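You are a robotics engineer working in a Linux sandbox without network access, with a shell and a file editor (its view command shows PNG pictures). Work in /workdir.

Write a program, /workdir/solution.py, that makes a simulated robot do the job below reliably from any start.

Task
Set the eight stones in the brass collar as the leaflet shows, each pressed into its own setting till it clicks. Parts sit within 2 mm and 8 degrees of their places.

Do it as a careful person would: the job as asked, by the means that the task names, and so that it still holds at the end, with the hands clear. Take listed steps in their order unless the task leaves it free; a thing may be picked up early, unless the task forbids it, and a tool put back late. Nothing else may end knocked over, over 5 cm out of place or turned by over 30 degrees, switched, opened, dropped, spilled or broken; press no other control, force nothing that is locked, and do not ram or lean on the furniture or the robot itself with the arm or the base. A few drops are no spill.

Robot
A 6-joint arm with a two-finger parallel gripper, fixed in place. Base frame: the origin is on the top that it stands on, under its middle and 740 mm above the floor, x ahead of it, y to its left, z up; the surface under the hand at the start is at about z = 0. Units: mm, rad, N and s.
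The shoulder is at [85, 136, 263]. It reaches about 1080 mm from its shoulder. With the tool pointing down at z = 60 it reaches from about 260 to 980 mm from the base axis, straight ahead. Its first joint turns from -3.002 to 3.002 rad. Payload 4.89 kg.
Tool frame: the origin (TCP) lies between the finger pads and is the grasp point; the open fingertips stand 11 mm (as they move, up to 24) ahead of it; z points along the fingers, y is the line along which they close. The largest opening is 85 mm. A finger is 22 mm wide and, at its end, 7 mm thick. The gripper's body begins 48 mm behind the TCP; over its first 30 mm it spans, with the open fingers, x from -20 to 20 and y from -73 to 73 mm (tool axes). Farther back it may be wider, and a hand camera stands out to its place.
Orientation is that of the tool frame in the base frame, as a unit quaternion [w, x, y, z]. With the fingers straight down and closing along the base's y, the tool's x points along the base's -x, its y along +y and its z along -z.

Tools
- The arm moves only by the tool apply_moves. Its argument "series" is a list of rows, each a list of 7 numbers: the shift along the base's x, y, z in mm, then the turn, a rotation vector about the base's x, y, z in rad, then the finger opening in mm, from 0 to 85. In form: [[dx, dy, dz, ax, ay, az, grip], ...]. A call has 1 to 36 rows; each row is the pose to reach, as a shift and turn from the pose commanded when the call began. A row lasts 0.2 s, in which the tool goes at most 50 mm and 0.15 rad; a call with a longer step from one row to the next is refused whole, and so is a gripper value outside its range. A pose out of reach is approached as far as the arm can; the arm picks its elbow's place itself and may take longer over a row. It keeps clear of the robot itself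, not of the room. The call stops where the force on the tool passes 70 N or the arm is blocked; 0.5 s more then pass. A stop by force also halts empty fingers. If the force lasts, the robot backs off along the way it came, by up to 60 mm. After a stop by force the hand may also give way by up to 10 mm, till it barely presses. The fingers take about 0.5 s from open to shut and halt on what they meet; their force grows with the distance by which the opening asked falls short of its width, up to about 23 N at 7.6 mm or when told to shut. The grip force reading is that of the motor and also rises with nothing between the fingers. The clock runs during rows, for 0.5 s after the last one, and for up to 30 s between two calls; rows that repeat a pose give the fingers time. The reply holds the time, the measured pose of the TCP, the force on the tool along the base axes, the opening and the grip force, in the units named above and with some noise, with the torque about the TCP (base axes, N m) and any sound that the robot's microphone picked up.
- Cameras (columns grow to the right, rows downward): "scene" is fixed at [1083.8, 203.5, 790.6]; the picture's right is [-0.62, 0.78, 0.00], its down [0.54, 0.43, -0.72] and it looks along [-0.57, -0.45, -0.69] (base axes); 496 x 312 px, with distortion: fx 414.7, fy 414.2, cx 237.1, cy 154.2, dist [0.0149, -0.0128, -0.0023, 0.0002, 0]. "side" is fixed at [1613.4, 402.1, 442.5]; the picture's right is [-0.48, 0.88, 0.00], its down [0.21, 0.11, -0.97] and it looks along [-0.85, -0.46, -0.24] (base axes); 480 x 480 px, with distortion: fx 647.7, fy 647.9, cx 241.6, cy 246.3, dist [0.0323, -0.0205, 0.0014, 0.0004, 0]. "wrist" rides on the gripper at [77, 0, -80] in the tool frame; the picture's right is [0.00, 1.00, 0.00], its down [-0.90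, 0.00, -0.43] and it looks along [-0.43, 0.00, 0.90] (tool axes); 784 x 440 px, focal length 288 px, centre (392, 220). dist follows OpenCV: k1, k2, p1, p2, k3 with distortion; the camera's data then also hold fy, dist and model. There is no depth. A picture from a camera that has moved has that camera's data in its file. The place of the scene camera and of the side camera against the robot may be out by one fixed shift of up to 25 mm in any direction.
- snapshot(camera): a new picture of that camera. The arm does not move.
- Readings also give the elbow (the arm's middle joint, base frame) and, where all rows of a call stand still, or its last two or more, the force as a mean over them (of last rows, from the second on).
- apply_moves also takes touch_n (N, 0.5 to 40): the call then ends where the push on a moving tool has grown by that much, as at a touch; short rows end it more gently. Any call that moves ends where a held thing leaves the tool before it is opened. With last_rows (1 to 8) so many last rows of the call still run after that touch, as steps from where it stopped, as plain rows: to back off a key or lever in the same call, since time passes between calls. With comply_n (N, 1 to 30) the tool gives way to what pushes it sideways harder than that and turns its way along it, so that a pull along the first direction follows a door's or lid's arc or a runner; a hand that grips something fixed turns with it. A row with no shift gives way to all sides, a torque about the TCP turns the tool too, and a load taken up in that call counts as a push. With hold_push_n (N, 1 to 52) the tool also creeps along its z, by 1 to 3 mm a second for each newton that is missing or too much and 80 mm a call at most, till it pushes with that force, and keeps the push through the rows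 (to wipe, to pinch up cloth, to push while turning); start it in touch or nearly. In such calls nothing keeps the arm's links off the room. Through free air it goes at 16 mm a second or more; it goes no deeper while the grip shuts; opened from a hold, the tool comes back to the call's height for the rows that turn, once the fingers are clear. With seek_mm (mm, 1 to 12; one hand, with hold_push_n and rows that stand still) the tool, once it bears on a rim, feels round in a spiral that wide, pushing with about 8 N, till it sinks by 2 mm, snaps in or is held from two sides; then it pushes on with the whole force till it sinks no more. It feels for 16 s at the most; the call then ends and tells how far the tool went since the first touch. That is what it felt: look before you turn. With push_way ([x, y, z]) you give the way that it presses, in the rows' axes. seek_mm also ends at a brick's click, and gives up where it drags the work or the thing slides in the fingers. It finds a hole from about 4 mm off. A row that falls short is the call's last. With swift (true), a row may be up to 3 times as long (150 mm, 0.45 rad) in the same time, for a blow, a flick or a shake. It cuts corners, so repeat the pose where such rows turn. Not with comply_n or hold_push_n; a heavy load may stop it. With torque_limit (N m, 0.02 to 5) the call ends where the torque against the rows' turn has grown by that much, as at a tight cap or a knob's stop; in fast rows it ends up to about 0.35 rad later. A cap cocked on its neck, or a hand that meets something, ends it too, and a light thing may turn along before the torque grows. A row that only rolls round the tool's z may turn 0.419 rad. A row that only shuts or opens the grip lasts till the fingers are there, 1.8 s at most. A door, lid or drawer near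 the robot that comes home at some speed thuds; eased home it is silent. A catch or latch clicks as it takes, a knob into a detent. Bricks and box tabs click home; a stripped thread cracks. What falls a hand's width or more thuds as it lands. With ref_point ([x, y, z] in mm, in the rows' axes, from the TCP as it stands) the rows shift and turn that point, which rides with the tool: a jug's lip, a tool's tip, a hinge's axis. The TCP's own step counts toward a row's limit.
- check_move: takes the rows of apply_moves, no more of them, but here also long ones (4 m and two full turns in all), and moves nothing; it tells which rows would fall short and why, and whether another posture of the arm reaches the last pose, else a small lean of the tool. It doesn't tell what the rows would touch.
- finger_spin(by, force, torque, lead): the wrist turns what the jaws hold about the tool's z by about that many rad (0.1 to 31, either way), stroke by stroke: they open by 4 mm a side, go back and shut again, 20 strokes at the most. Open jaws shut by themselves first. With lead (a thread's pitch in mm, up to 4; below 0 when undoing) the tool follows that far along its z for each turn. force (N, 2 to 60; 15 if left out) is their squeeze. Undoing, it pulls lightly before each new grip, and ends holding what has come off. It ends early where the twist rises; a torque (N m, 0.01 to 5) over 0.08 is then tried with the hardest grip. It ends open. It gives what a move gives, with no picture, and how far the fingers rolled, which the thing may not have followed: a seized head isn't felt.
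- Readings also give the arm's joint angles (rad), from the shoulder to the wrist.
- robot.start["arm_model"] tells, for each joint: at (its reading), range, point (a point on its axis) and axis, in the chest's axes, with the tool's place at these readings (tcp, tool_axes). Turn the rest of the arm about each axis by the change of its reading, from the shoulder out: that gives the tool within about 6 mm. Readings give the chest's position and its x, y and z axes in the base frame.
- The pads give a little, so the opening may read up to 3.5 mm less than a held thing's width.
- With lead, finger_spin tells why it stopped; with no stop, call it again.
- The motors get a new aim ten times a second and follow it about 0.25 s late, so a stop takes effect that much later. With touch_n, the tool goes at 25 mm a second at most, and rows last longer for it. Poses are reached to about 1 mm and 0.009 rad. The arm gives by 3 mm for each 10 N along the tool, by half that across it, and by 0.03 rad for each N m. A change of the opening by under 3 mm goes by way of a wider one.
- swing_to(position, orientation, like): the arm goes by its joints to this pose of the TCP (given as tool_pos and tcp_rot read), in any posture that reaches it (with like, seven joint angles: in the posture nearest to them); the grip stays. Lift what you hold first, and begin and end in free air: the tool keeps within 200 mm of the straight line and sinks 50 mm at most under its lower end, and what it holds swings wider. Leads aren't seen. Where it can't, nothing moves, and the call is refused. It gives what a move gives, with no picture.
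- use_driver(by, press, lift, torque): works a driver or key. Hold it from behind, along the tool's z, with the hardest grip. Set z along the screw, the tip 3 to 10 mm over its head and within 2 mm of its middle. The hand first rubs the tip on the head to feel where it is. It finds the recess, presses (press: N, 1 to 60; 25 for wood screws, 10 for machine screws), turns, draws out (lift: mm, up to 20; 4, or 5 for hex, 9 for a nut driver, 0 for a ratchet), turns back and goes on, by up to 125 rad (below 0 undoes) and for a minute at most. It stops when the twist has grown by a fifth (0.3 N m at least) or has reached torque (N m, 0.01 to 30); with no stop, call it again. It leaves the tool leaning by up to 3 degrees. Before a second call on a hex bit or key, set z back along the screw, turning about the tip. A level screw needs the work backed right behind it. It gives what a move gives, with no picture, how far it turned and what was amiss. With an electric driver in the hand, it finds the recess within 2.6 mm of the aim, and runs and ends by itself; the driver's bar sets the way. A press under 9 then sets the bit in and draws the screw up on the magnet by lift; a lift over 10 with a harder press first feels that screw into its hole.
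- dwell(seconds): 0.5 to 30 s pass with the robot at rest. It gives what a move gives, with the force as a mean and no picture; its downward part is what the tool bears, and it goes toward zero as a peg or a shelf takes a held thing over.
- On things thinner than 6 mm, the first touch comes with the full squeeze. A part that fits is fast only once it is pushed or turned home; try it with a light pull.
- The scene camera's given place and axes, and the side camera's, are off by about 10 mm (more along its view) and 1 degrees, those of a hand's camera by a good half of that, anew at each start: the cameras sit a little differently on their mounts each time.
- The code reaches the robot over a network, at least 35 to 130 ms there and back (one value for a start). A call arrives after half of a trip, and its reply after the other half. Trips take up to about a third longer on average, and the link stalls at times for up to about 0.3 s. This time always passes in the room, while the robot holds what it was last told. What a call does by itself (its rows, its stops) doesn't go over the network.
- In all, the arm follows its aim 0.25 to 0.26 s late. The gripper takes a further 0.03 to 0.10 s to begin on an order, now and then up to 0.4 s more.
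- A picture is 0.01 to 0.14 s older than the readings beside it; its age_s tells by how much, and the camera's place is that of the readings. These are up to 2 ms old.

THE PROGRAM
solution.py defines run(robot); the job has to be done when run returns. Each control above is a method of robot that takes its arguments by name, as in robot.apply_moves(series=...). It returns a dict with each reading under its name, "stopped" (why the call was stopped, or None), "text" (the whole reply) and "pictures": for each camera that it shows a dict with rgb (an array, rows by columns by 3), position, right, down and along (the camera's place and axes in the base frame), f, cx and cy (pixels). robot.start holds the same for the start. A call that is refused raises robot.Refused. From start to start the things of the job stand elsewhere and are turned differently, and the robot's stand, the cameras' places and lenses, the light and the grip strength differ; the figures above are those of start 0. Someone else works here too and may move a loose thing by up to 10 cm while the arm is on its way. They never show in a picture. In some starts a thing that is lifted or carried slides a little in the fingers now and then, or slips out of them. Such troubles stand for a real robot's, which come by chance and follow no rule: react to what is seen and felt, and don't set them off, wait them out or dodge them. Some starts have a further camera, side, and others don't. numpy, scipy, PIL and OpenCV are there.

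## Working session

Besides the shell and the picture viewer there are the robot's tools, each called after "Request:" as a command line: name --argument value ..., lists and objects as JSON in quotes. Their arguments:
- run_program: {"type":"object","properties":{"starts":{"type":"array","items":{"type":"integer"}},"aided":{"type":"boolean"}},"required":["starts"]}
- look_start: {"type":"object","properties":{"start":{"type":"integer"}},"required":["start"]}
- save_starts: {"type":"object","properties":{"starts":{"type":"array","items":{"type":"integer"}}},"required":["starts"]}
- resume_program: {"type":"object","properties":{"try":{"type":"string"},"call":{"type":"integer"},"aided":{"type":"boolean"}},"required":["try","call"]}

Start 0 reads:
t: 0.0
tool_pos: [427.3, 67.5, 250.1]
tcp_rot: [0.0, 0.0, 1.0, 0.0]
force: [-0.3, -0.6, -0.5]
torque: [0.01, -0.01, 0.0]
opening: 85.2
grip_force: 0.0
joint angles: [-0.185, -0.23, 0.0, 2.292, 2.061, 1.571, -0.185]
elbow: [-33.5, 25.6, 677.3]
chest position: [-0.1, -0.1, 263.1]
chest axes: [[1.0, 0.0, 0.0], [0.0, 1.0, 0.0], [0.0, 0.0, 1.0]]
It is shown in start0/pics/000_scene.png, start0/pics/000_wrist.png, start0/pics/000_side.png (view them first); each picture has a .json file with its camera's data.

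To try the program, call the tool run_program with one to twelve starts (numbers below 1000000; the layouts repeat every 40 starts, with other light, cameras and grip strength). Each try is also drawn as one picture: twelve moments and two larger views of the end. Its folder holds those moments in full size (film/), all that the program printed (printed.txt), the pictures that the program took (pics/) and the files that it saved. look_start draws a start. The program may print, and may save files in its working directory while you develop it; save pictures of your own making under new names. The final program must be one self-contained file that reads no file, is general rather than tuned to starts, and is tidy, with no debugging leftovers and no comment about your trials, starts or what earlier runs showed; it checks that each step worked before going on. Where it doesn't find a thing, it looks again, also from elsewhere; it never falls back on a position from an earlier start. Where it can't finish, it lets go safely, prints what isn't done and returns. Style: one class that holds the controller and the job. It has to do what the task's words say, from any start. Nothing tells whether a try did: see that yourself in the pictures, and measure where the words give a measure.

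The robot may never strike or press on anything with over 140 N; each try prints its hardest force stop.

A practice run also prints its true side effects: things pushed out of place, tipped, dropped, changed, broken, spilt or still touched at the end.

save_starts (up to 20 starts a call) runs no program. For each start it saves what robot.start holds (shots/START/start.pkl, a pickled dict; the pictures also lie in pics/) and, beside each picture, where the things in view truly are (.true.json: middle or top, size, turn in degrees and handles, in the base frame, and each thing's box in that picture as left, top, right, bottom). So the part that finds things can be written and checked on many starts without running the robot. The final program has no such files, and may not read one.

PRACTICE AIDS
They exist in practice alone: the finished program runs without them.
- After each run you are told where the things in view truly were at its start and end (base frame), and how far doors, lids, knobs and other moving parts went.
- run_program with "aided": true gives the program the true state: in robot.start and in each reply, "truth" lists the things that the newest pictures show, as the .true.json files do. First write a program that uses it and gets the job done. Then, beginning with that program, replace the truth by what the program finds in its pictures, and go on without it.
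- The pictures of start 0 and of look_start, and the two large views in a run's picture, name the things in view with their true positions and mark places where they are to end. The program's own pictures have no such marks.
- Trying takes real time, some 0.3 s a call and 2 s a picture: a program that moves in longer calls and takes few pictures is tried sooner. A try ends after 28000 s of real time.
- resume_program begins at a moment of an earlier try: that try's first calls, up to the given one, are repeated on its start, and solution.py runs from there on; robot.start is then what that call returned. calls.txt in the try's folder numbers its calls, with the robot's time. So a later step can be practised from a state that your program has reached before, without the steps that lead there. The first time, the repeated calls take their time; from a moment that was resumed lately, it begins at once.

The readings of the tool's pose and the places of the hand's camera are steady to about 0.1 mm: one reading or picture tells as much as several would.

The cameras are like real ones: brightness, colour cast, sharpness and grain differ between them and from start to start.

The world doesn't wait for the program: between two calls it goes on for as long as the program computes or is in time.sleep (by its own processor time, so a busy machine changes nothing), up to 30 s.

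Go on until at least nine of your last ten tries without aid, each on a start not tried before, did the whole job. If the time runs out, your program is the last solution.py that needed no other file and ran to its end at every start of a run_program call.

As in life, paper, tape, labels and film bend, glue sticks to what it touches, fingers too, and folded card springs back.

```bash
cd /workdir; ls -laR . | head -50; cat start0/pics/*.json
```

```text
.:
total 16
drwxr-xr-x  4 agent agent 4096 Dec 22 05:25 .
drwxr-xr-x 22 root  root  4096 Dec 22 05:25 ..
drwxr-xr-x  2 agent agent 4096 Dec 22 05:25 pics
drwxr-xr-x  3 agent agent 4096 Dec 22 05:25 start0

./pics:
total 8
drwxr-xr-x 2 agent agent 4096 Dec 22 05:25 .
drwxr-xr-x 4 agent agent 4096 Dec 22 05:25 ..

./start0:
total 12
drwxr-xr-x 3 agent agent 4096 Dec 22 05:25 .
drwxr-xr-x 4 agent agent 4096 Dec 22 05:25 ..
drwxr-xr-x 2 agent agent 4096 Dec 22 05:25 pics

./start0/pics:
total 936
drwxr-xr-x 2 agent agent   4096 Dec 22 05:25 .
drwxr-xr-x 3 agent agent   4096 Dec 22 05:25 ..
-rw-r--r-- 1 agent agent    273 Jan  1  1970 000_scene.json
-rw-r--r-- 1 agent agent 229014 Jan  1  1970 000_scene.png
-rw-r--r-- 1 agent agent    274 Jan  1  1970 000_side.json
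-rw-r--r-- 1 agent agent 303600 Jan  1  1970 000_side.png
-rw-r--r-- 1 agent agent    193 Jan  1  1970 000_wrist.json
-rw-r--r-- 1 agent agent 397511 Jan  1  1970 000_wrist.png
{"position": [1083.8, 203.5, 790.6], "right": [-0.6207, 0.784, 0.0], "down": [0.5425, 0.4295, -0.722], "along": [-0.5661, -0.4482, -0.6919], "f": 414.7, "cx": 237.1, "cy": 154.2, "fy": 414.2, "dist": [0.0149, -0.0128, -0.0023, 0.0002, 0], "model": "radial", "age_s": 0.038}{"position": [1613.4, 402.1, 442.5], "right": [-0.4765, 0.8792, 0.0], "down": [0.2114, 0.1146, -0.9707], "along": [-0.8534, -0.4625, -0.2405], "f": 647.7, "cx": 241.6, "cy": 246.3, "fy": 647.9, "dist": [0.0323, -0.0205, 0.0014, 0.0004, 0], "model": "radial", "age_s": 0.037}{"position": [350.4, 68.1, 330.3], "right": [-0.0006, 1.0, -0.0005], "down": [0.9026, 0.0008, 0.4305], "along": [0.4305, -0.0001, -0.9026], "f": 287.5, "cx": 392.0, "cy": 220.0, "age_s": 0.045}
```

View /workdir/start0/pics/000_scene.png

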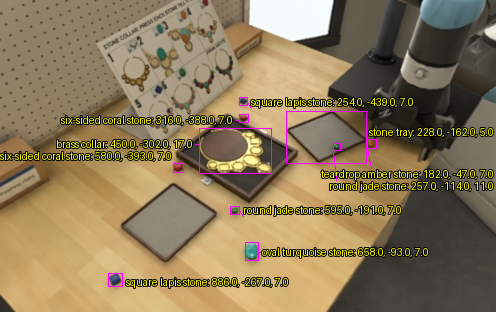

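View /workdir/start0/pics/000_wrist.png

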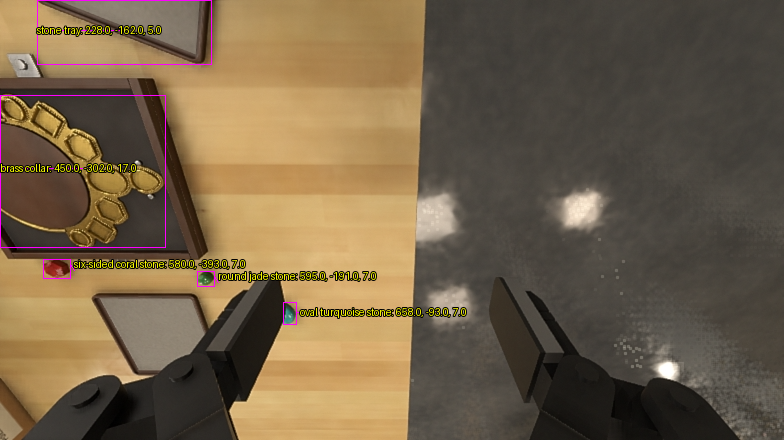

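View /workdir/start0/pics/000_side.png

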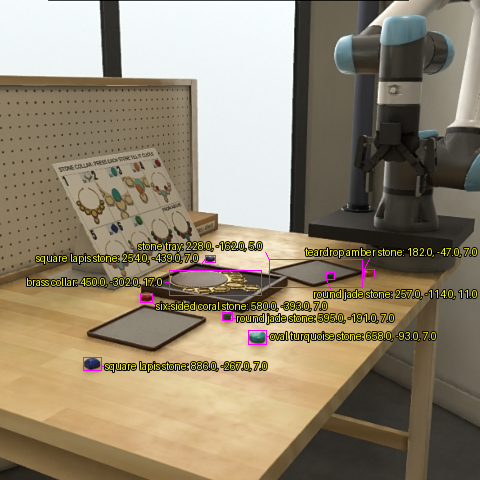

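Request:
save_starts --starts '[0,1,2,3,4,5,6,7,8,9,10,11,12,13,14,15,16,17,18,19]'

```text
shots/0: start.pkl, pics/000_scene.true.json, pics/000_wrist.true.json, pics/000_side.true.json
shots/1: start.pkl, pics/000_scene.true.json, pics/000_wrist.true.json, pics/000_side.true.json
shots/2: start.pkl, pics/000_scene.true.json, pics/000_wrist.true.json, pics/000_side.true.json
shots/3: start.pkl, pics/000_scene.true.json, pics/000_wrist.true.json, pics/000_side.true.json
shots/4: start.pkl, pics/000_scene.true.json, pics/000_wrist.true.json, pics/000_side.true.json
shots/5: start.pkl, pics/000_scene.true.json, pics/000_wrist.true.json, pics/000_side.true.json
shots/6: start.pkl, pics/000_scene.true.json, pics/000_wrist.true.json, pics/000_side.true.json
shots/7: start.pkl, pics/000_scene.true.json, pics/000_wrist.true.json, pics/000_side.true.json
shots/8: start.pkl, pics/000_scene.true.json, pics/000_wrist.true.json, pics/000_side.true.json
shots/9: start.pkl, pics/000_scene.true.json, pics/000_wrist.true.json, pics/000_side.true.json
shots/10: start.pkl, pics/000_scene.true.json, pics/000_wrist.true.json, pics/000_side.true.json
shots/11: start.pkl, pics/000_scene.true.json, pics/000_wrist.true.json, pics/000_side.true.json
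shots/12: start.pkl, pics/000_scene.true.json, pics/000_wrist.true.json, pics/000_side.true.json
shots/13: start.pkl, pics/000_scene.true.json, pics/000_wrist.true.json, pics/000_side.true.json
shots/14: start.pkl, pics/000_scene.true.json, pics/000_wrist.true.json, pics/000_side.true.json
shots/15: start.pkl, pics/000_scene.true.json, pics/000_wrist.true.json, pics/000_side.true.json
shots/16: start.pkl, pics/000_scene.true.json, pics/000_wrist.true.json, pics/000_side.true.json
shots/17: start.pkl, pics/000_scene.true.json, pics/000_wrist.true.json, pics/000_side.true.json
shots/18: start.pkl, pics/000_scene.true.json, pics/000_wrist.true.json, pics/000_side.true.json
shots/19: start.pkl, pics/000_scene.true.json, pics/000_wrist.true.json, pics/000_side.true.json
```

Request:
look_start --start 1

```text
t: 0.0
tool_pos: [462.9, -244.2, 268.2]
tcp_rot: [0.0, 0.0, 1.0, 0.0]
force: [-1.2, -0.4, 0.3]
torque: [0.02, 0.0, 0.03]
opening: 85.5
grip_force: 0.1
joint angles: [-0.833, 0.005, 0.0, 2.035, 2.04, 1.571, -0.833]
elbow: [64.3, 1.6, 690.3]
chest position: [-0.0, 0.1, 262.9]
chest axes: [[1.0, 0.0, 0.0], [0.0, 1.0, 0.0], [0.0, 0.0, 1.0]]
pictures: runs/002_start1/pics/000_scene.png, runs/002_start1/pics/000_wrist.png, runs/002_start1/pics/000_side.png
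```

```bash
cd /workdir; nproc; free -g; python3 -c "
import sys,numpy,scipy,cv2,PIL;print(sys.version,numpy.__version__,scipy.__version__,cv2.__version__,PIL.__version__)"; pip list 2>/dev/null
```

```text
2
               total        used        free      shared  buff/cache   available
Mem:               3           0           3           0           0           3
Swap:              0           0           0
3.13.15 (main, Aug  5 2026, 12:25:43) [GCC 15.3.0] 2.3.5 1.16.1 4.12.0 12.3.0
```

```bash
cd /workdir; ls shots/0 shots/0/pics; cat shots/0/pics/000_scene.true.json; echo; cat shots/0/pics/000_wrist.true.json; python3 -c "
import pickle
d=pickle.load(open('shots/0/start.pkl','rb'))
for k,v in d.items():
    if k=='pictures':
        for c,p in v.items():
            print(c,{a:(b if a!='rgb' else b.shape) for a,b in p.items()})
    else: print(k,v)
"
```

```text
shots/0:
pics
start.pkl

shots/0/pics:
000_scene.json
000_scene.png
000_scene.true.json
000_side.json
000_side.png
000_side.true.json
000_wrist.json
000_wrist.png
000_wrist.true.json
{"time_s": 0.0, "things": [{"name": "oval turquoise stone", "centre": [658.0, -93.0, 7.0], "size": [30.0, 40.0, 13.0], "yaw": -54.0, "tilt": 0, "foot_top_z": [0.0, 13.0], "box": [245, 242, 258, 260]}, {"name": "teardrop amber stone", "centre": [182.0, -47.0, 7.0], "size": [22.0, 28.0, 13.0], "yaw": 96.0, "tilt": 0, "foot_top_z": [0.0, 13.0], "box": [367, 139, 376, 148]}, {"name": "six-sided coral stone", "centre": [316.0, -388.0, 7.0], "size": [28.0, 24.0, 13.0], "yaw": -125.0, "tilt": 0, "foot_top_z": [0.0, 13.0], "box": [239, 114, 248, 122]}, {"name": "six-sided coral stone", "centre": [580.0, -393.0, 7.0], "size": [28.0, 24.0, 13.0], "yaw": 49.0, "tilt": 0, "foot_top_z": [0.0, 13.0], "box": [173, 163, 183, 172]}, {"name":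 "square lapis stone", "centre": [886.0, -267.0, 7.0], "size": [25.0, 25.0, 13.0], "yaw": 119.0, "tilt": 0, "foot_top_z": [0.0, 13.0], "box": [108, 273, 122, 286]}, {"name": "square lapis stone", "centre": [254.0, -439.0, 7.0], "size": [25.0, 25.0, 13.0], "yaw": -51.0, "tilt": 0, "foot_top_z": [0.0, 13.0], "box": [239, 97, 247, 105]}, {"name": "round jade stone", "centre": [595.0, -191.0, 7.0], "size": [18.0, 18.0, 13.0], "yaw": -114.0, "tilt": 0, "foot_top_z": [0.0, 13.0], "box": [230, 206, 239, 214]}, {"name": "round jade stone", "centre": [257.0, -114.0, 11.0], "size": [18.0, 18.0, 13.0], "yaw": -144.0, "tilt": 0, "foot_top_z": [4.0, 17.0], "box": [333, 143, 340, 150]}, {"name": "stone tray", "centre": [228.0, -162.0, 5.0], "size": [170.0, 150.0, 9.0], "yaw": 159.0, "tilt": 0, "foot_top_z": [0.0, 9.0], "box": [286, 111, 366, 163]}, {"name": "brass collar", "centre": [450.0, -302.0, 17.0], "size": [179.0, 217.0, 7.0], "yaw": 180.0, "tilt": 0, "foot_top_z": [13.0, 21.0], "box": [199, 128, 271, 173]}]}
{"time_s": 0.0, "things": [{"name": "oval turquoise stone", "centre": [658.0, -93.0, 7.0], "size": [30.0, 40.0, 13.0], "yaw": -54.0, "tilt": 0, "foot_top_z": [0.0, 13.0], "box": [283, 302, 296, 324]}, {"name": "teardrop amber stone", "centre": [182.0, -47.0, 7.0], "size": [22.0, 28.0, 13.0], "yaw": 96.0, "tilt": 0, "foot_top_z": [0.0, 13.0]}, {"name": "six-sided coral stone", "centre": [316.0, -388.0, 7.0], "size": [28.0, 24.0, 13.0], "yaw": -125.0, "tilt": 0, "foot_top_z": [0.0, 13.0]}, {"name": "six-sided coral stone", "centre": [580.0, -393.0, 7.0], "size": [28.0, 24.0, 13.0], "yaw": 49.0, "tilt": 0, "foot_top_z": [0.0, 13.0], "box": [43, 259, 70, 278]}, {"name": "square lapis stone", "centre": [886.0, -267.0, 7.0], "size": [25.0, 25.0, 13.0], "yaw": 119.0, "tilt": 0, "foot_top_z":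 [0.0, 13.0]}, {"name": "square lapis stone", "centre": [254.0, -439.0, 7.0], "size": [25.0, 25.0, 13.0], "yaw": -51.0, "tilt": 0, "foot_top_z": [0.0, 13.0]}, {"name": "round jade stone", "centre": [595.0, -191.0, 7.0], "size": [18.0, 18.0, 13.0], "yaw": -114.0, "tilt": 0, "foot_top_z": [0.0, 13.0], "box": [197, 271, 214, 286]}, {"name": "round jade stone", "centre": [257.0, -114.0, 11.0], "size": [18.0, 18.0, 13.0], "yaw": -144.0, "tilt": 0, "foot_top_z": [4.0, 17.0]}, {"name": "stone tray", "centre": [228.0, -162.0, 5.0], "size": [170.0, 150.0, 9.0], "yaw": 159.0, "tilt": 0, "foot_top_z": [0.0, 9.0], "box": [37, 0, 211, 64]}, {"name": "brass collar", "centre": [450.0, -302.0, 17.0], "size": [179.0, 217.0, 7.0], "yaw": 180.0, "tilt": 0, "foot_top_z": [13.0, 21.0], "box": [0, 95, 165, 247]}]}stopped None
text t: 0.0
tool_pos: [427.3, 67.5, 250.1]
tcp_rot: [0.0, 0.0, 1.0, 0.0]
force: [-0.3, -0.6, -0.5]
torque: [0.01, -0.01, 0.0]
opening: 85.2
grip_force: 0.0
joint angles: [-0.185, -0.23, 0.0, 2.292, 2.061, 1.571, -0.185]
elbow: [-33.5, 25.6, 677.3]
chest position: [-0.1, -0.1, 263.1]
chest axes: [[1.0, 0.0, 0.0], [0.0, 1.0, 0.0], [0.0, 0.0, 1.0]]
t 0.0
tool_pos [427.3, 67.5, 250.1]
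tcp_rot [0.0, 0.0, 1.0, 0.0]
force [-0.3, -0.6, -0.5]
torque [0.01, -0.01, 0.0]
opening 85.2
grip_force 0.0
joint angles [-0.185, -0.23, 0.0, 2.292, 2.061, 1.571, -0.185]
elbow [-33.5, 25.6, 677.3]
chest position [-0.1, -0.1, 263.1]
chest axes [[1.0, 0.0, 0.0], [0.0, 1.0, 0.0], [0.0, 0.0, 1.0]]
scene {'position': array([1083.8,  203.5,  790.6]), 'right': array([-0.6207,  0.784 ,  0.    ]), 'down': array([ 0.5425,  0.4295, -0.722 ]), 'along': array([-0.5661, -0.4482, -0.6919]), 'f': 414.7, 'cx': 237.1, 'cy': 154.2, 'fy': 414.2, 'dist': array([ 0.0149, -0.0128, -0.0023,  0.0002,  0.    ]), 'model': 'radial', 'age_s': 0.038, 'rgb': (312, 496, 3)}
wrist {'position': array([350.4,  68.1, 330.3]), 'right': array([-6.e-04,  1.e+00, -5.e-04]), 'down': array([9.026e-01, 8.000e-04, 4.305e-01]), 'along': array([ 4.305e-01, -1.000e-04, -9.026e-01]), 'f': 287.5, 'cx': 392.0, 'cy': 220.0, 'age_s': 0.045, 'rgb': (440, 784, 3)}
side {'position': array([1613.4,  402.1,  442.5]), 'right': array([-0.4765,  0.8792,  0.    ]), 'down': array([ 0.2114,  0.1146, -0.9707]), 'along': array([-0.8534, -0.4625, -0.2405]), 'f': 647.7, 'cx': 241.6, 'cy': 246.3, 'fy': 647.9, 'dist': array([ 0.0323, -0.0205,  0.0014,  0.0004,  0.    ]), 'model': 'radial', 'age_s': 0.037, 'rgb': (480, 480, 3)}
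arm_model {'at': [-0.18553, -0.23091, 0.0, 2.29179, 2.06106, 1.5708, -0.18535], 'range': [[-2.96706, 2.96706], [-1.65806, 1.95477], [0.0, 0.0], [0.03491, 2.86234], [-1.15192, 4.76475], [-2.96706, 2.96706], [-3.05433, 3.05433]], 'point': [[60.0, 0.0, 0.0], [85.5, 135.6, 0.0], [85.5, 135.6, 0.0], [-34.3, 24.8, 413.8], [305.6, -39.0, 229.2], [329.0, 85.8, 229.2], [427.3, 67.4, 129.3]], 'axis': [[0.0, 0.0, 1.0], [0.1845, 0.9828, 0.0], [0.0, 0.0, 0.0], [0.1845, 0.9828, 0.0], [-0.1845, -0.9828, 0.0], [-0.9828, 0.1845, -0.0002], [0.0002, 0.0, -1.0]], 'slides': [False, False, False, False, False, False, False], 'tcp': [427.4, 67.4, -12.8], 'tool_axes': [[-1.0, 0.0002, -0.0002], [0.0002, 1.0, 0.0], [0.0002, 0.0, -1.0]]}
```

View /workdir/runs/002_start1/pics/000_scene.png

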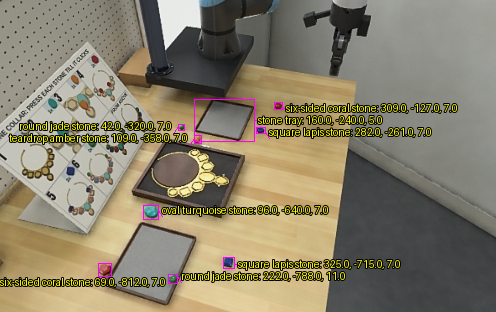

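View /workdir/runs/002_start1/pics/000_wrist.png

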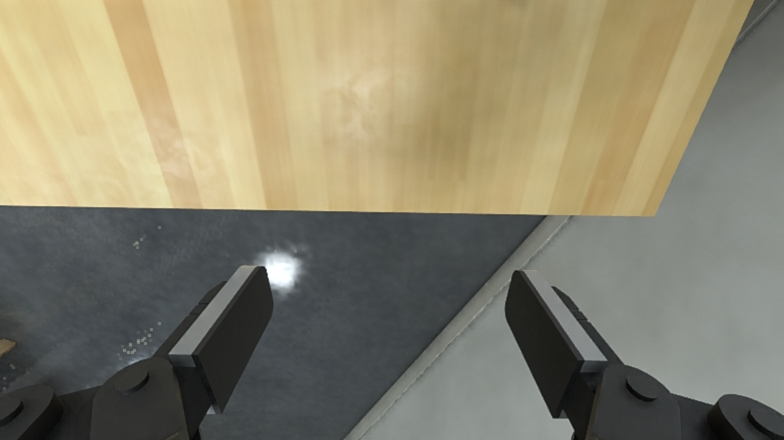

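Request:
save_starts --starts '[20,21,22,23,24,25,26,27,28,29,30,31,32,33,34,35,36,37,38,39]'

```text
shots/20: start.pkl, pics/000_scene.true.json, pics/000_wrist.true.json, pics/000_side.true.json
shots/21: start.pkl, pics/000_scene.true.json, pics/000_wrist.true.json, pics/000_side.true.json
shots/22: start.pkl, pics/000_scene.true.json, pics/000_wrist.true.json, pics/000_side.true.json
shots/23: start.pkl, pics/000_scene.true.json, pics/000_wrist.true.json, pics/000_side.true.json
shots/24: start.pkl, pics/000_scene.true.json, pics/000_wrist.true.json, pics/000_side.true.json
shots/25: start.pkl, pics/000_scene.true.json, pics/000_wrist.true.json, pics/000_side.true.json
shots/26: start.pkl, pics/000_scene.true.json, pics/000_wrist.true.json, pics/000_side.true.json
shots/27: start.pkl, pics/000_scene.true.json, pics/000_wrist.true.json, pics/000_side.true.json
shots/28: start.pkl, pics/000_scene.true.json, pics/000_wrist.true.json, pics/000_side.true.json
shots/29: start.pkl, pics/000_scene.true.json, pics/000_wrist.true.json, pics/000_side.true.json
shots/30: start.pkl, pics/000_scene.true.json, pics/000_wrist.true.json, pics/000_side.true.json
shots/31: start.pkl, pics/000_scene.true.json, pics/000_wrist.true.json, pics/000_side.true.json
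shots/32: start.pkl, pics/000_scene.true.json, pics/000_wrist.true.json, pics/000_side.true.json
shots/33: start.pkl, pics/000_scene.true.json, pics/000_wrist.true.json, pics/000_side.true.json
shots/34: start.pkl, pics/000_scene.true.json, pics/000_wrist.true.json, pics/000_side.true.json
shots/35: start.pkl, pics/000_scene.true.json, pics/000_wrist.true.json, pics/000_side.true.json
shots/36: start.pkl, pics/000_scene.true.json, pics/000_wrist.true.json, pics/000_side.true.json
shots/37: start.pkl, pics/000_scene.true.json, pics/000_wrist.true.json, pics/000_side.true.json
shots/38: start.pkl, pics/000_scene.true.json, pics/000_wrist.true.json, pics/000_side.true.json
shots/39: start.pkl, pics/000_scene.true.json, pics/000_wrist.true.json, pics/000_side.true.json
```

```bash
cd /workdir; mkdir -p dev; cat > dev/mont.py <<'E'
import pickle,json,numpy as np,cv2
for part in range(4):
    ims=[]
    for s in range(part*12,min(40,part*12+12)):
        d=pickle.load(open(f'shots/{s}/start.pkl','rb'))
        im=d['scene']['rgb'][:,:,::-1].copy()
        im=cv2.resize(im,(496,312))
        cv2.putText(im,str(s),(5,20),0,0.7,(0,0,255),2)
        ims.append(im)
    while len(ims)%3: ims.append(np.zeros_like(ims[0]))
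    cv2.imwrite(f'dev/m{part}.png',np.vstack([np.hstack(ims[i:i+3]) for i in range(0,len(ims),3)]))
for s in range(40):
    d=pickle.load(open(f'shots/{s}/start.pkl','rb'))
    t=json.load(open(f'shots/{s}/pics/000_scene.true.json'))['things']
    print(s,d['tool_pos'],d['tcp_rot'],[k for k in ('scene','side','wrist') if k in d],d['scene']['rgb'].shape,d['wrist']['rgb'].shape,d['wrist']['f'],'dist' in d['wrist'],d['scene']['position'],d['chest position'])
    print('    ',' '.join(f"{x['name'].split()[-2][:4]}({x['centre'][0]:.0f},{x['centre'][1]:.0f},{x['centre'][2]:.0f},{x['yaw']:.0f},{x['tilt']})" for x in t))
E
python3 dev/mont.py
```

```text
Traceback (most recent call last):
  File "/workdir/dev/mont.py", line 6, in <module>
    im=d['scene']['rgb'][:,:,::-1].copy()
       ~^^^^^^^^^
KeyError: 'scene'
```

```bash
cd /workdir; sed -i "s/d\['scene'\]/d['pictures']['scene']/g; s/d\['wrist'\]/d['pictures']['wrist']/g; s/if k in d\]/if k in d['pictures']]/" dev/mont.py; python3 dev/mont.py
```

```text
0 [427.3, 67.5, 250.1] [0.0, 0.0, 1.0, 0.0] ['scene', 'side', 'wrist'] (312, 496, 3) (440, 784, 3) 287.5 False [1083.8  203.5  790.6] [-0.1, -0.1, 263.1]
     turq(658,-93,7,-54,0) ambe(182,-47,7,96,0) cora(316,-388,7,-125,0) cora(580,-393,7,49,0) lapi(886,-267,7,119,0) lapi(254,-439,7,-51,0) jade(595,-191,7,-114,0) jade(257,-114,11,-144,0) ston(228,-162,5,159,0) bras(450,-302,17,180,0)
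1 [462.9, -244.2, 268.2] [0.0, 0.0, 1.0, 0.0] ['scene', 'side', 'wrist'] (312, 496, 3) (440, 784, 3) 287.5 False [  443.3 -1100.9   767.3] [-0.0, 0.1, 262.9]
     turq(96,-640,7,69,0) ambe(109,-358,7,17,0) cora(309,-127,7,74,0) cora(69,-812,7,167,0) lapi(325,-715,7,140,0) lapi(282,-261,7,-4,0) jade(222,-788,11,-38,0) jade(42,-320,7,-95,0) ston(160,-240,5,90,0)
2 [328.9, 454.6, 346.9] [-0.001, 0.0, 1.0, 0.0] ['scene', 'side', 'wrist'] (312, 496, 3) (440, 784, 3) 287.5 False [917.1 756.4 708.4] [0.1, 0.0, 263.1]
     turq(806,448,7,19,0) ambe(479,-22,7,70,0) cora(384,-53,11,-68,0) cora(674,218,11,-161,0) lapi(766,154,7,-49,0) lapi(529,-79,7,111,0) jade(881,259,7,121,0) jade(281,121,7,-65,0)
3 [390.2, -388.1, 331.0] [0.0, -0.001, 1.0, 0.0] ['scene', 'side', 'wrist'] (312, 496, 3) (440, 784, 3) 287.5 False [1019.9    8.2  792.4] [0.0, -0.1, 263.0]Traceback (most recent call last):
  File "/workdir/dev/mont.py", line 16, in <module>
    print('    ',' '.join(f"{x['name'].split()[-2][:4]}({x['centre'][0]:.0f},{x['centre'][1]:.0f},{x['centre'][2]:.0f},{x['yaw']:.0f},{x['tilt']})" for x in t))
                 ~~~~~~~~^^^^^^^^^^^^^^^^^^^^^^^^^^^^^^^^^^^^^^^^^^^^^^^^^^^^^^^^^^^^^^^^^^^^^^^^^^^^^^^^^^^^^^^^^^^^^^^^^^^^^^^^^^^^^^^^^^^^^^^^^^^^^^^^^^^^^^
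  File "/workdir/dev/mont.py", line 16, in <genexpr>
    print('    ',' '.join(f"{x['name'].split()[-2][:4]}({x['centre'][0]:.0f},{x['centre'][1]:.0f},{x['centre'][2]:.0f},{x['yaw']:.0f},{x['tilt']})" for x in t))
                             ~~~~~~~~~~~~~~~~~^^^^
IndexError: list index out of range
```

```bash
cd /workdir; sed -i "s/x\['name'\].split()\[-2\]\[:4\]/x['name'].replace(' stone','').split()[-1][:6]/" dev/mont.py; python3 dev/mont.py | cut -c1-420
```

```text
0 [427.3, 67.5, 250.1] [0.0, 0.0, 1.0, 0.0] ['scene', 'side', 'wrist'] (312, 496, 3) (440, 784, 3) 287.5 False [1083.8  203.5  790.6] [-0.1, -0.1, 263.1]
     turquo(658,-93,7,-54,0) amber(182,-47,7,96,0) coral(316,-388,7,-125,0) coral(580,-393,7,49,0) lapis(886,-267,7,119,0) lapis(254,-439,7,-51,0) jade(595,-191,7,-114,0) jade(257,-114,11,-144,0) tray(228,-162,5,159,0) collar(450,-302,17,180,0)
1 [462.9, -244.2, 268.2] [0.0, 0.0, 1.0, 0.0] ['scene', 'side', 'wrist'] (312, 496, 3) (440, 784, 3) 287.5 False [  443.3 -1100.9   767.3] [-0.0, 0.1, 262.9]
     turquo(96,-640,7,69,0) amber(109,-358,7,17,0) coral(309,-127,7,74,0) coral(69,-812,7,167,0) lapis(325,-715,7,140,0) lapis(282,-261,7,-4,0) jade(222,-788,11,-38,0) jade(42,-320,7,-95,0) tray(160,-240,5,90,0)
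2 [328.9, 454.6, 346.9] [-0.001, 0.0, 1.0, 0.0] ['scene', 'side', 'wrist'] (312, 496, 3) (440, 784, 3) 287.5 False [917.1 756.4 708.4] [0.1, 0.0, 263.1]
     turquo(806,448,7,19,0) amber(479,-22,7,70,0) coral(384,-53,11,-68,0) coral(674,218,11,-161,0) lapis(766,154,7,-49,0) lapis(529,-79,7,111,0) jade(881,259,7,121,0) jade(281,121,7,-65,0)
3 [390.2, -388.1, 331.0] [0.0, -0.001, 1.0, 0.0] ['scene', 'side', 'wrist'] (312, 496, 3) (440, 784, 3) 287.5 False [1019.9    8.2  792.4] [0.0, -0.1, 263.0]
     turquo(742,-308,11,-94,0) amber(351,-137,7,91,0) coral(275,-397,7,-161,0) coral(756,-262,11,-88,0) lapis(677,-73,7,-158,0) lapis(301,-139,7,-23,0) jade(596,-393,7,-98,0) jade(241,-140,7,-91,0) leafle(509,-544,133,-175,0) collar(450,-302,17,180,0) tray(190,-290,5,180,0)
4 [223.3, -431.0, 303.3] [0.0, 0.0, 1.0, 0.0] ['scene', 'side', 'wrist'] (312, 496, 3) (440, 784, 3) 287.5 False [  614.8 -1132.1   710.5] [-0.0, 0.1, 263.0]
     turquo(-3,-647,7,-159,0) amber(132,-354,7,-23,0) coral(295,-473,7,-178,0) coral(149,-641,7,156,0) lapis(107,-840,11,94,0) lapis(238,-358,7,2,0) jade(-9,-774,7,168,0) jade(-19,-349,7,158,0) collar(98,-500,17,90,0) tray(110,-240,5,90,0)
5 [50.6, -457.8, 286.7] [0.0, 0.0, 1.0, 0.0] ['scene', 'side', 'wrist'] (312, 496, 3) (440, 784, 3) 287.5 False [1046.3 -458.3  666.8] [-0.0, 0.0, 263.0]
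     turquo(197,-719,7,127,0) amber(10,-363,11,-93,0) coral(277,-313,7,23,0) coral(409,-598,11,135,0) lapis(450,-844,7,126,0) lapis(33,-480,7,11,0) jade(259,-803,7,-62,0) jade(-60,-518,7,-175,0) collar(175,-532,17,135,0) tray(-10,-316,5,151,0) leafle(32,-806,133,136,0)
6 [501.2, -16.8, 326.5] [0.0, -0.001, 1.0, 0.0] ['scene', 'side', 'wrist'] (312, 496, 3) (440, 784, 3) 287.5 False [ 981.8 -421.5  732.3] [0.0, -0.0, 263.0]
     turquo(495,-421,7,63,0) amber(446,-177,7,-10,0) coral(248,-260,7,-96,0) coral(651,-289,7,129,0) lapis(478,-600,7,157,0) lapis(495,-118,7,-131,0) jade(509,-492,11,-48,0) jade(125,-243,7,-137,0) collar(387,-320,17,135,0) tray(212,-127,5,135,0)
7 [501.5, -25.1, 246.2] [0.0, 0.0, 1.0, 0.0] ['scene', 'side', 'wrist'] (312, 496, 3) (440, 784, 3) 287.5 False [1247.9 -477.5  645. ] [-0.1, -0.0, 263.1]
     turquo(571,-316,7,-45,0) amber(248,-232,7,-128,0) coral(467,-126,7,82,0) coral(625,-524,11,105,0) lapis(566,-691,7,138,0) lapis(334,-170,7,-88,0) jade(493,-415,7,-111,0) jade(271,-162,11,171,0) tray(263,-73,5,137,0) collar(387,-320,17,135,0)
8 [532.8, -264.7, 326.6] [0.0, 0.0, 1.0, 0.0] ['scene', 'side', 'wrist'] (312, 496, 3) (440, 784, 3) 287.5 False [1147.  -188.5  795.9] [-0.1, 0.1, 263.0]
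     turquo(542,-648,7,-38,0) amber(209,-294,7,-56,0) coral(332,49,7,-7,0) coral(508,-474,11,73,0) lapis(436,-511,7,-89,0) lapis(464,-150,7,-46,0) jade(641,-313,7,-146,0) jade(248,-271,7,80,0) collar(387,-320,17,135,0) tray(580,-495,5,135,0)
9 [276.7, -363.0, 274.4] [0.0, 0.0, 1.0, 0.0] ['scene', 'side', 'wrist'] (312, 496, 3) (440, 784, 3) 287.5 False [1111.3  104.2  654.5] [-0.1, -0.1, 263.0]
     turquo(771,-305,11,-82,0) amber(304,-43,7,-52,0) coral(360,-313,7,-24,0) coral(668,-267,7,5,0) lapis(516,-75,7,13,0) lapis(432,-52,7,-152,0) jade(717,-136,7,-59,0) jade(279,-102,7,-67,0) tray(240,-240,5,180,0) leafle(508,-518,133,169,0) collar(500,-252,17,180,0) sheet(70,-610,25,-177,0)
10 [273.7, -547.1, 340.7] [0.0, 0.0, 1.0, 0.0] ['scene', 'side', 'wrist'] (312, 496, 3) (440, 784, 3) 287.5 False [1140.8 -627.4  691.9] [0.1, 0.1, 262.9]
     turquo(761,-551,7,123,0) amber(432,-21,7,2,0) coral(508,-66,7,-41,0) coral(478,-423,7,62,0) lapis(619,-99,7,97,0) lapis(222,-185,7,87,0) jade(652,-186,7,-3,0) jade(391,45,7,5,0) leafle(218,-438,133,129,0)
11 [640.1, -47.0, 333.0] [0.0, 0.0, 1.0, 0.0] ['scene', 'side', 'wrist'] (312, 496, 3) (440, 784, 3) 287.5 False [1177.2  -72.4  738.1] [-0.1, 0.1, 263.0]
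     turquo(816,-96,7,-96,0) amber(263,-87,7,-128,0) coral(247,-393,7,-25,0) coral(551,-73,7,93,0) lapis(686,-404,7,-162,0) lapis(315,-257,7,129,0) jade(695,-161,7,90,0) jade(267,-338,7,-57,0) tray(710,-290,5,-180,0) collar(450,-302,17,180,0)
12 [-227.3, -741.8, 435.8] [0.0, 0.0, 1.0, 0.0] ['scene', 'side', 'wrist'] (312, 496, 3) (440, 784, 3) 287.5 False [  529.4 -1206.6   661.1] [0.0, -0.1, 263.1]
     turquo(85,-779,11,110,0) amber(255,-405,7,127,0) coral(261,-504,7,87,0) coral(-10,-868,7,156,0) lapis(156,-634,7,-63,0) lapis(26,-358,7,16,0) jade(231,-658,7,-121,0) jade(246,-249,7,-50,0) cloths(-265,-930,45,87,0)
13 [514.0, -200.5, 298.4] [0.0, 0.0, 1.0, 0.0] ['scene', 'side', 'wrist'] (312, 496, 3) (440, 784, 3) 287.5 False [869.  201.  830.5] [0.1, -0.1, 263.0]
     turquo(691,-39,7,68,0) amber(274,-254,11,-3,0) coral(336,-362,7,57,0) coral(632,-301,7,-171,0) lapis(500,-59,7,66,0) lapis(176,-92,7,155,0) jade(691,-349,7,18,0) jade(130,-310,7,9,0) collar(500,-252,17,180,0) leafle(464,-525,133,178,0) tray(760,-240,5,-180,0) tray(249,-219,5,180,0)
14 [141.6, -488.3, 265.9] [0.0, 0.0, 1.0, 0.0] ['scene', 'side', 'wrist'] (312, 496, 3) (440, 784, 3) 287.5 False [  660.5 -1101.5   712.5] [0.2, -0.1, 263.0]
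     turquo(55,-709,7,18,0) amber(309,-358,7,45,0) coral(281,-261,7,-97,0) coral(-19,-879,7,-37,0) lapis(61,-645,7,-138,0) lapis(147,-281,11,68,0) jade(230,-657,7,-46,0) jade(57,-360,7,12,0) collar(148,-500,17,90,0) leafle(-103,-568,133,95,0) tray(160,-760,5,90,0) tray(152,-214,5,71,0)
15 [452.6, -201.4, 276.9] [0.0, -0.001, 1.0, -0.001] ['scene', 'side', 'wrist'] (312, 496, 3) (440, 784, 3) 287.5 False [527.6 328.7 761.3] [0.1, 0.2, 262.9]
     turquo(478,-417,7,-106,0) amber(447,20,7,-162,0) coral(241,-329,7,1,0) coral(467,-559,7,-10,0) lapis(661,-356,7,-123,0) lapis(406,-33,7,-105,0) jade(662,-498,11,82,0) jade(404,-105,7,140,0) collar(423,-284,17,135,0) tray(248,-92,5,135,0) tray(615,-459,5,135,0) leafle(146,-439,133,132,0)
16 [93.2, -376.8, 349.6] [0.0, 0.0, 1.0, 0.0] ['scene', 'side', 'wrist'] (312, 496, 3) (440, 784, 3) 287.5 False [1041.4 -349.1  909.6] [0.1, 0.1, 263.1]
     turquo(632,-286,7,158,0) amber(344,-69,11,-140,0) coral(601,-163,7,82,0) coral(750,-452,11,73,0) lapis(557,-512,7,87,0) lapis(265,-237,7,3,0) jade(454,-464,7,73,0) jade(525,-74,7,-85,0) leafle(249,-468,133,134,0) sheet(-99,-198,25,138,0)
17 [445.1, 84.5, 311.9] [0.0, 0.0, 1.0, 0.0] ['scene', 'side', 'wrist'] (312, 496, 3) (440, 784, 3) 287.5 False [1140.7  136.4  726.1] [0.1, 0.0, 263.0]
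     turquo(576,-81,7,-69,0) amber(385,-92,7,111,0) coral(290,-425,7,-163,0) coral(581,-426,7,-147,0) lapis(875,-336,7,92,0) lapis(193,-278,11,-103,0) jade(750,-396,7,31,0) jade(294,-242,7,46,0)
18 [210.8, -597.5, 319.4] [0.0, 0.0, 1.0, 0.0] ['scene', 'side', 'wrist'] (312, 496, 3) (440, 784, 3) 287.5 False [  636.6 -1008.6   729. ] [0.1, 0.0, 263.1]
     turquo(-20,-824,11,8,0) amber(-12,-277,7,88,0) coral(281,-387,7,-123,0) coral(188,-825,7,173,0) lapis(164,-669,7,126,0) lapis(112,-343,7,-123,0) jade(302,-541,7,-58,0) jade(162,-358,7,168,0) collar(98,-500,17,90,0) tray(36,-792,5,90,0)
19 [170.3, -525.1, 349.6] [0.0, 0.0, 1.0, 0.0] ['scene', 'side', 'wrist'] (312, 496, 3) (440, 784, 3) 287.5 False [973.3 -47.5 843.1] [-0.0, 0.0, 263.0]
     turquo(742,-256,7,-124,0) amber(284,-191,7,88,0) coral(303,-441,7,37,0) coral(757,-456,11,-4,0) lapis(529,-165,7,165,0) lapis(43,-273,7,-155,0) jade(377,-125,7,-50,0) jade(241,-413,7,-59,0) sheet(20,-660,25,-177,0) leafle(484,-601,133,-179,0) tray(190,-290,5,180,0)
20 [247.1, -527.9, 327.1] [0.0, 0.0, 1.0, 0.0] ['scene', 'side', 'wrist'] (312, 496, 3) (440, 784, 3) 287.5 False [1054.2  266.   724.5] [0.1, 0.0, 262.8]
     turquo(513,-93,7,118,0) amber(223,-147,7,-63,0) coral(295,-341,7,-170,0) coral(811,-255,7,-2,0) lapis(837,-412,7,123,0) lapis(290,-443,7,-80,0) jade(724,-348,11,47,0) jade(404,-142,7,-86,0) leafle(384,-608,133,176,0) sheet(20,-660,25,-177,0) tray(190,-290,5,180,0) collar(450,-302,17,180,0)
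21 [601.9, -230.9, 354.0] [0.0, -0.001, 1.0, 0.0] ['scene', 'side', 'wrist'] (312, 496, 3) (440, 784, 3) 287.5 False [ 949.8 -527.5  847. ] [-0.0, -0.2, 263.0]
     turquo(510,-405,7,32,0) amber(392,-30,7,-155,0) coral(176,-268,7,157,0) coral(610,-137,7,-121,0) lapis(484,-522,7,-140,0) lapis(288,-151,11,-5,0) jade(724,-542,7,-175,0) jade(433,-83,7,-90,0) collar(423,-284,17,135,0) tray(615,-459,5,135,0)
22 [321.1, 414.1, 270.9] [0.0, -0.001, 1.0, 0.0] ['scene', 'side', 'wrist'] (312, 496, 3) (440, 784, 3) 287.5 False [-260.3  145.8  750.7] [0.1, -0.0, 262.9]
     turquo(141,666,7,-122,0) amber(260,324,7,95,0) coral(72,358,7,7,0) coral(358,708,7,147,0) lapis(238,654,7,88,0) lapis(365,309,7,-92,0) jade(207,790,11,-136,0) jade(157,235,7,-35,0) collar(252,500,17,-90,0) leafle(528,506,133,-96,0) tray(232,187,5,-114,0)
23 [467.1, 52.5, 345.8] [0.0, 0.0, 1.0, 0.0] ['scene', 'side', 'wrist'] (312, 496, 3) (440, 784, 3) 287.5 False [1393.1  161.2  989.7] [-0.1, 0.2, 262.9]
     turquo(662,-303,7,-105,0) amber(406,-24,7,-4,0) coral(289,-359,7,143,0) coral(741,-194,11,160,0) lapis(758,-311,7,93,0) lapis(305,-303,11,127,0) jade(852,-123,11,-38,0) jade(436,-404,7,104,0) collar(500,-252,17,180,0)
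24 [304.7, 495.2, 316.1] [0.0, 0.0, 1.0, 0.0] ['scene', 'side', 'wrist'] (312, 496, 3) (440, 784, 3) 287.5 False [ 422.9  369.8 1060.1] [0.0, -0.2, 263.0]
     turquo(771,158,7,98,0) amber(453,-31,7,33,0) coral(447,-160,7,175,0) coral(563,329,7,62,0) lapis(827,381,7,83,0) lapis(325,189,7,135,0) jade(781,432,7,-41,0) jade(505,-80,7,-60,0)
25 [172.8, -438.8, 303.7] [0.0, 0.0, 1.0, 0.0] ['scene', 'side', 'wrist'] (312, 496, 3) (440, 784, 3) 287.5 False [  702.  -1103.7   710.4] [0.2, 0.1, 263.0]
     turquo(50,-883,7,41,0) amber(82,-350,7,-82,0) coral(317,-243,7,66,0) coral(178,-806,11,-80,0) lapis(46,-759,7,-177,0) lapis(269,-341,7,-158,0) jade(142,-673,11,-69,0) jade(124,-292,11,-143,0) collar(148,-500,17,90,0) tray(125,-222,5,86,0) leafle(-137,-549,133,93,0) tray(173,-748,5,85,0)
26 [464.4, 121.9, 268.3] [0.0, 0.0, 1.0, 0.0] ['scene', 'side', 'wrist'] (312, 496, 3) (440, 784, 3) 287.5 False [1150.3 -556.8  642.2] [0.0, 0.0, 263.1]
     turquo(591,-376,11,64,0) amber(565,-35,7,-2,0) coral(432,95,7,84,0) coral(769,-270,7,-61,0) lapis(491,-511,7,-84,0) lapis(266,-237,7,-176,0) jade(635,-460,11,36,0) jade(264,-153,11,167,0) tray(239,-83,5,130,0) collar(458,-249,17,135,0)
27 [489.0, -265.4, 324.6] [0.0, 0.0, 1.0, 0.0] ['scene', 'side', 'wrist'] (312, 496, 3) (440, 784, 3) 287.5 False [ 986.2 -464.8  769.5] [-0.1, -0.1, 262.9]
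     turquo(447,-534,7,-146,0) amber(313,-34,7,-154,0) coral(501,-102,7,-149,0) coral(652,-278,7,100,0) lapis(460,-473,7,-19,0) lapis(207,-288,7,-77,0) jade(608,-347,7,-84,0) jade(271,-173,11,-151,0) collar(387,-320,17,135,0) tray(580,-495,5,135,0) tray(245,-162,5,135,0)
28 [575.8, -259.6, 339.6] [0.0, 0.0, 1.0, -0.001] ['scene', 'side', 'wrist'] (312, 496, 3) (440, 784, 3) 287.5 False [  403.9 -1046.3   913.7] [-0.2, -0.0, 262.8]
     turquo(332,-720,7,-117,0) amber(269,-328,7,-178,0) coral(348,-190,7,-78,0) coral(250,-889,7,46,0) lapis(377,-594,7,-114,0) lapis(327,-504,7,-80,0) jade(304,-557,7,120,0) jade(291,-600,7,-91,0)
29 [-196.3, -750.8, 435.6] [0.0, 0.0, 1.0, 0.0] ['scene', 'side', 'wrist'] (312, 496, 3) (440, 784, 3) 287.5 False [  694.3 -1109.    836.1] [0.1, 0.0, 263.1]
     turquo(221,-660,7,157,0) amber(38,-350,7,-69,0) coral(364,-256,7,42,0) coral(187,-918,7,92,0) lapis(362,-745,7,-61,0) lapis(190,-361,7,-138,0) jade(238,-813,7,135,0) jade(140,-248,11,29,0) leafle(-123,-536,133,94,0) cloths(-215,-930,45,87,0)
30 [523.6, -74.5, 298.1] [0.0, 0.0, 1.0, 0.0] ['scene', 'side', 'wrist'] (312, 496, 3) (440, 784, 3) 287.5 False [1383.3 -411.1  943.5] [0.0, 0.1, 263.0]
     turquo(503,-478,7,-117,0) amber(357,-106,7,-100,0) coral(479,45,7,56,0) coral(510,-393,7,99,0) lapis(551,-349,9,-101,13) lapis(284,-84,11,163,0) jade(654,-254,7,126,0) jade(314,-127,7,128,0) collar(458,-249,17,135,0) tray(251,-26,5,136,0)
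31 [472.6, -36.1, 324.9] [0.0, -0.001, 1.0, -0.001] ['scene', 'side', 'wrist'] (312, 496, 3) (440, 784, 3) 287.5 False [1095.2   71.   846.3] [0.2, -0.0, 262.9]
     turquo(632,-196,7,-52,0) amber(263,-216,11,135,0) coral(329,62,7,73,0) coral(726,-132,11,-180,0) lapis(791,91,7,-110,0) lapis(182,-36,7,84,0) jade(788,-93,11,119,0) jade(229,-77,7,-75,0) collar(500,-152,17,180,0) tray(205,-164,5,-176,0)
32 [-187.0, -752.9, 289.2] [0.0, 0.0, 1.0, 0.0] ['scene', 'side', 'wrist'] (312, 496, 3) (440, 784, 3) 287.5 False [ 603.6 -106.6  720.3] [0.0, -0.0, 263.1]
     turquo(322,-610,7,73,0) amber(311,-414,7,-156,0) coral(181,-368,7,-93,0) coral(302,-547,7,58,0) lapis(114,-892,7,95,0) lapis(298,-285,7,-9,0) jade(123,-643,7,-23,0) jade(311,-479,7,-11,0) cloths(-215,-930,45,87,0) leafle(-114,-439,133,84,0) tray(160,-760,5,90,0)
33 [235.4, -370.8, 337.5] [0.0, 0.0, 1.0, 0.0] ['scene', 'side', 'wrist'] (312, 496, 3) (440, 784, 3) 287.5 False [  338.2 -1155.9   693.9] [-0.1, 0.2, 263.1]
     turquo(179,-716,11,-88,0) amber(342,-104,7,175,0) coral(257,-308,7,-13,0) coral(363,-621,7,-5,0) lapis(149,-857,7,-121,0) lapis(75,-321,7,-37,0) jade(316,-495,7,-11,0) jade(293,-242,7,145,0) collar(148,-450,17,90,0) tray(160,-190,5,90,0)
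34 [548.5, -342.4, 251.2] [0.0, 0.0, 1.0, 0.0] ['scene', 'side', 'wrist'] (312, 496, 3) (440, 784, 3) 287.5 False [1072.5  127.6  651.4] [-0.1, 0.1, 262.9]
     turquo(742,-332,11,162,0) amber(208,-160,7,-126,0) coral(199,-359,11,-179,0) coral(687,-379,7,18,0) lapis(838,-332,7,146,0) lapis(295,-366,7,-173,0) jade(683,-181,7,-114,0) jade(265,-285,7,-67,0) collar(450,-302,17,180,0) leafle(475,-573,133,-168,0) tray(710,-290,5,-180,0)
35 [454.1, -405.9, 294.9] [0.0, -0.001, 1.0, 0.0] ['scene', 'side', 'wrist'] (312, 496, 3) (440, 784, 3) 287.5 False [1443.2 -268.4  950.6] [0.1, -0.2, 263.0]
     turquo(759,-410,11,48,0) amber(281,-111,11,-171,0) coral(556,-74,7,-126,0) coral(361,-383,7,180,0) lapis(579,-387,7,-154,0) lapis(411,-94,7,-126,0) jade(571,-479,7,-38,0) jade(545,58,7,-118,0) leafle(257,-499,133,135,0) collar(458,-249,17,135,0) tray(732,-365,5,145,0)
36 [598.6, -10.9, 326.9] [0.0, 0.0, 1.0, 0.0] ['scene', 'side', 'wrist'] (312, 496, 3) (440, 784, 3) 287.5 False [1041.8   85.2  830.1] [0.0, -0.2, 262.9]
     turquo(878,-352,7,61,0) amber(128,-338,11,161,0) coral(196,-317,11,64,0) coral(619,-354,11,-77,0) lapis(615,-154,7,7,0) lapis(307,-369,7,-95,0) jade(684,-112,7,-140,0) jade(289,-83,7,-141,0) collar(450,-302,17,180,0) tray(684,-301,5,-180,0)
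37 [-41.6, -558.9, 307.6] [0.0, 0.0, 1.0, 0.0] ['scene', 'side', 'wrist'] (312, 496, 3) (440, 784, 3) 287.5 False [  277.2 -1247.2   615.7] [0.1, 0.0, 262.9]
     turquo(165,-732,11,73,0) amber(349,-174,7,-45,0) coral(355,-495,7,140,0) coral(231,-656,7,67,0) lapis(158,-826,11,-62,0) lapis(-57,-323,7,35,0) jade(171,-866,11,104,0) jade(370,-395,7,131,0) leafle(-153,-598,133,87,0) collar(147,-500,17,90,0) tray(172,-793,5,107,0)
38 [457.3, -94.6, 327.5] [0.0, 0.0, 1.0, 0.0] ['scene', 'side', 'wrist'] (312, 496, 3) (440, 784, 3) 287.5 False [ -547.7 -1143.4   904.8] [0.0, -0.0, 262.9]
     turquo(437,-100,7,89,0) amber(454,-607,7,83,0) coral(71,-674,7,-115,0) coral(412,-297,7,152,0) lapis(353,-308,7,-44,0) lapis(274,-747,11,-30,0) jade(128,-342,7,56,0) jade(216,-594,7,-153,0) cloths(665,-20,45,-93,0) leafle(576,-337,133,-91,0) tray(290,-190,5,-90,0)
39 [164.3, -440.0, 341.3] [0.0, 0.0, 1.0, 0.0] ['scene', 'side', 'wrist'] (312, 496, 3) (440, 784, 3) 287.5 False [1285.2   73.7  938.8] [-0.2, 0.0, 262.8]
     turquo(646,-83,7,-101,0) amber(311,-274,7,-45,0) coral(271,-402,7,150,0) coral(749,-266,11,-64,0) lapis(662,-430,7,160,0) lapis(348,-106,7,109,0) jade(656,-279,11,-21,0) jade(14,-268,7,-126,0) tray(190,-290,5,180,0) sheet(20,-660,25,-177,0) leafle(466,-573,133,176,0)
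```

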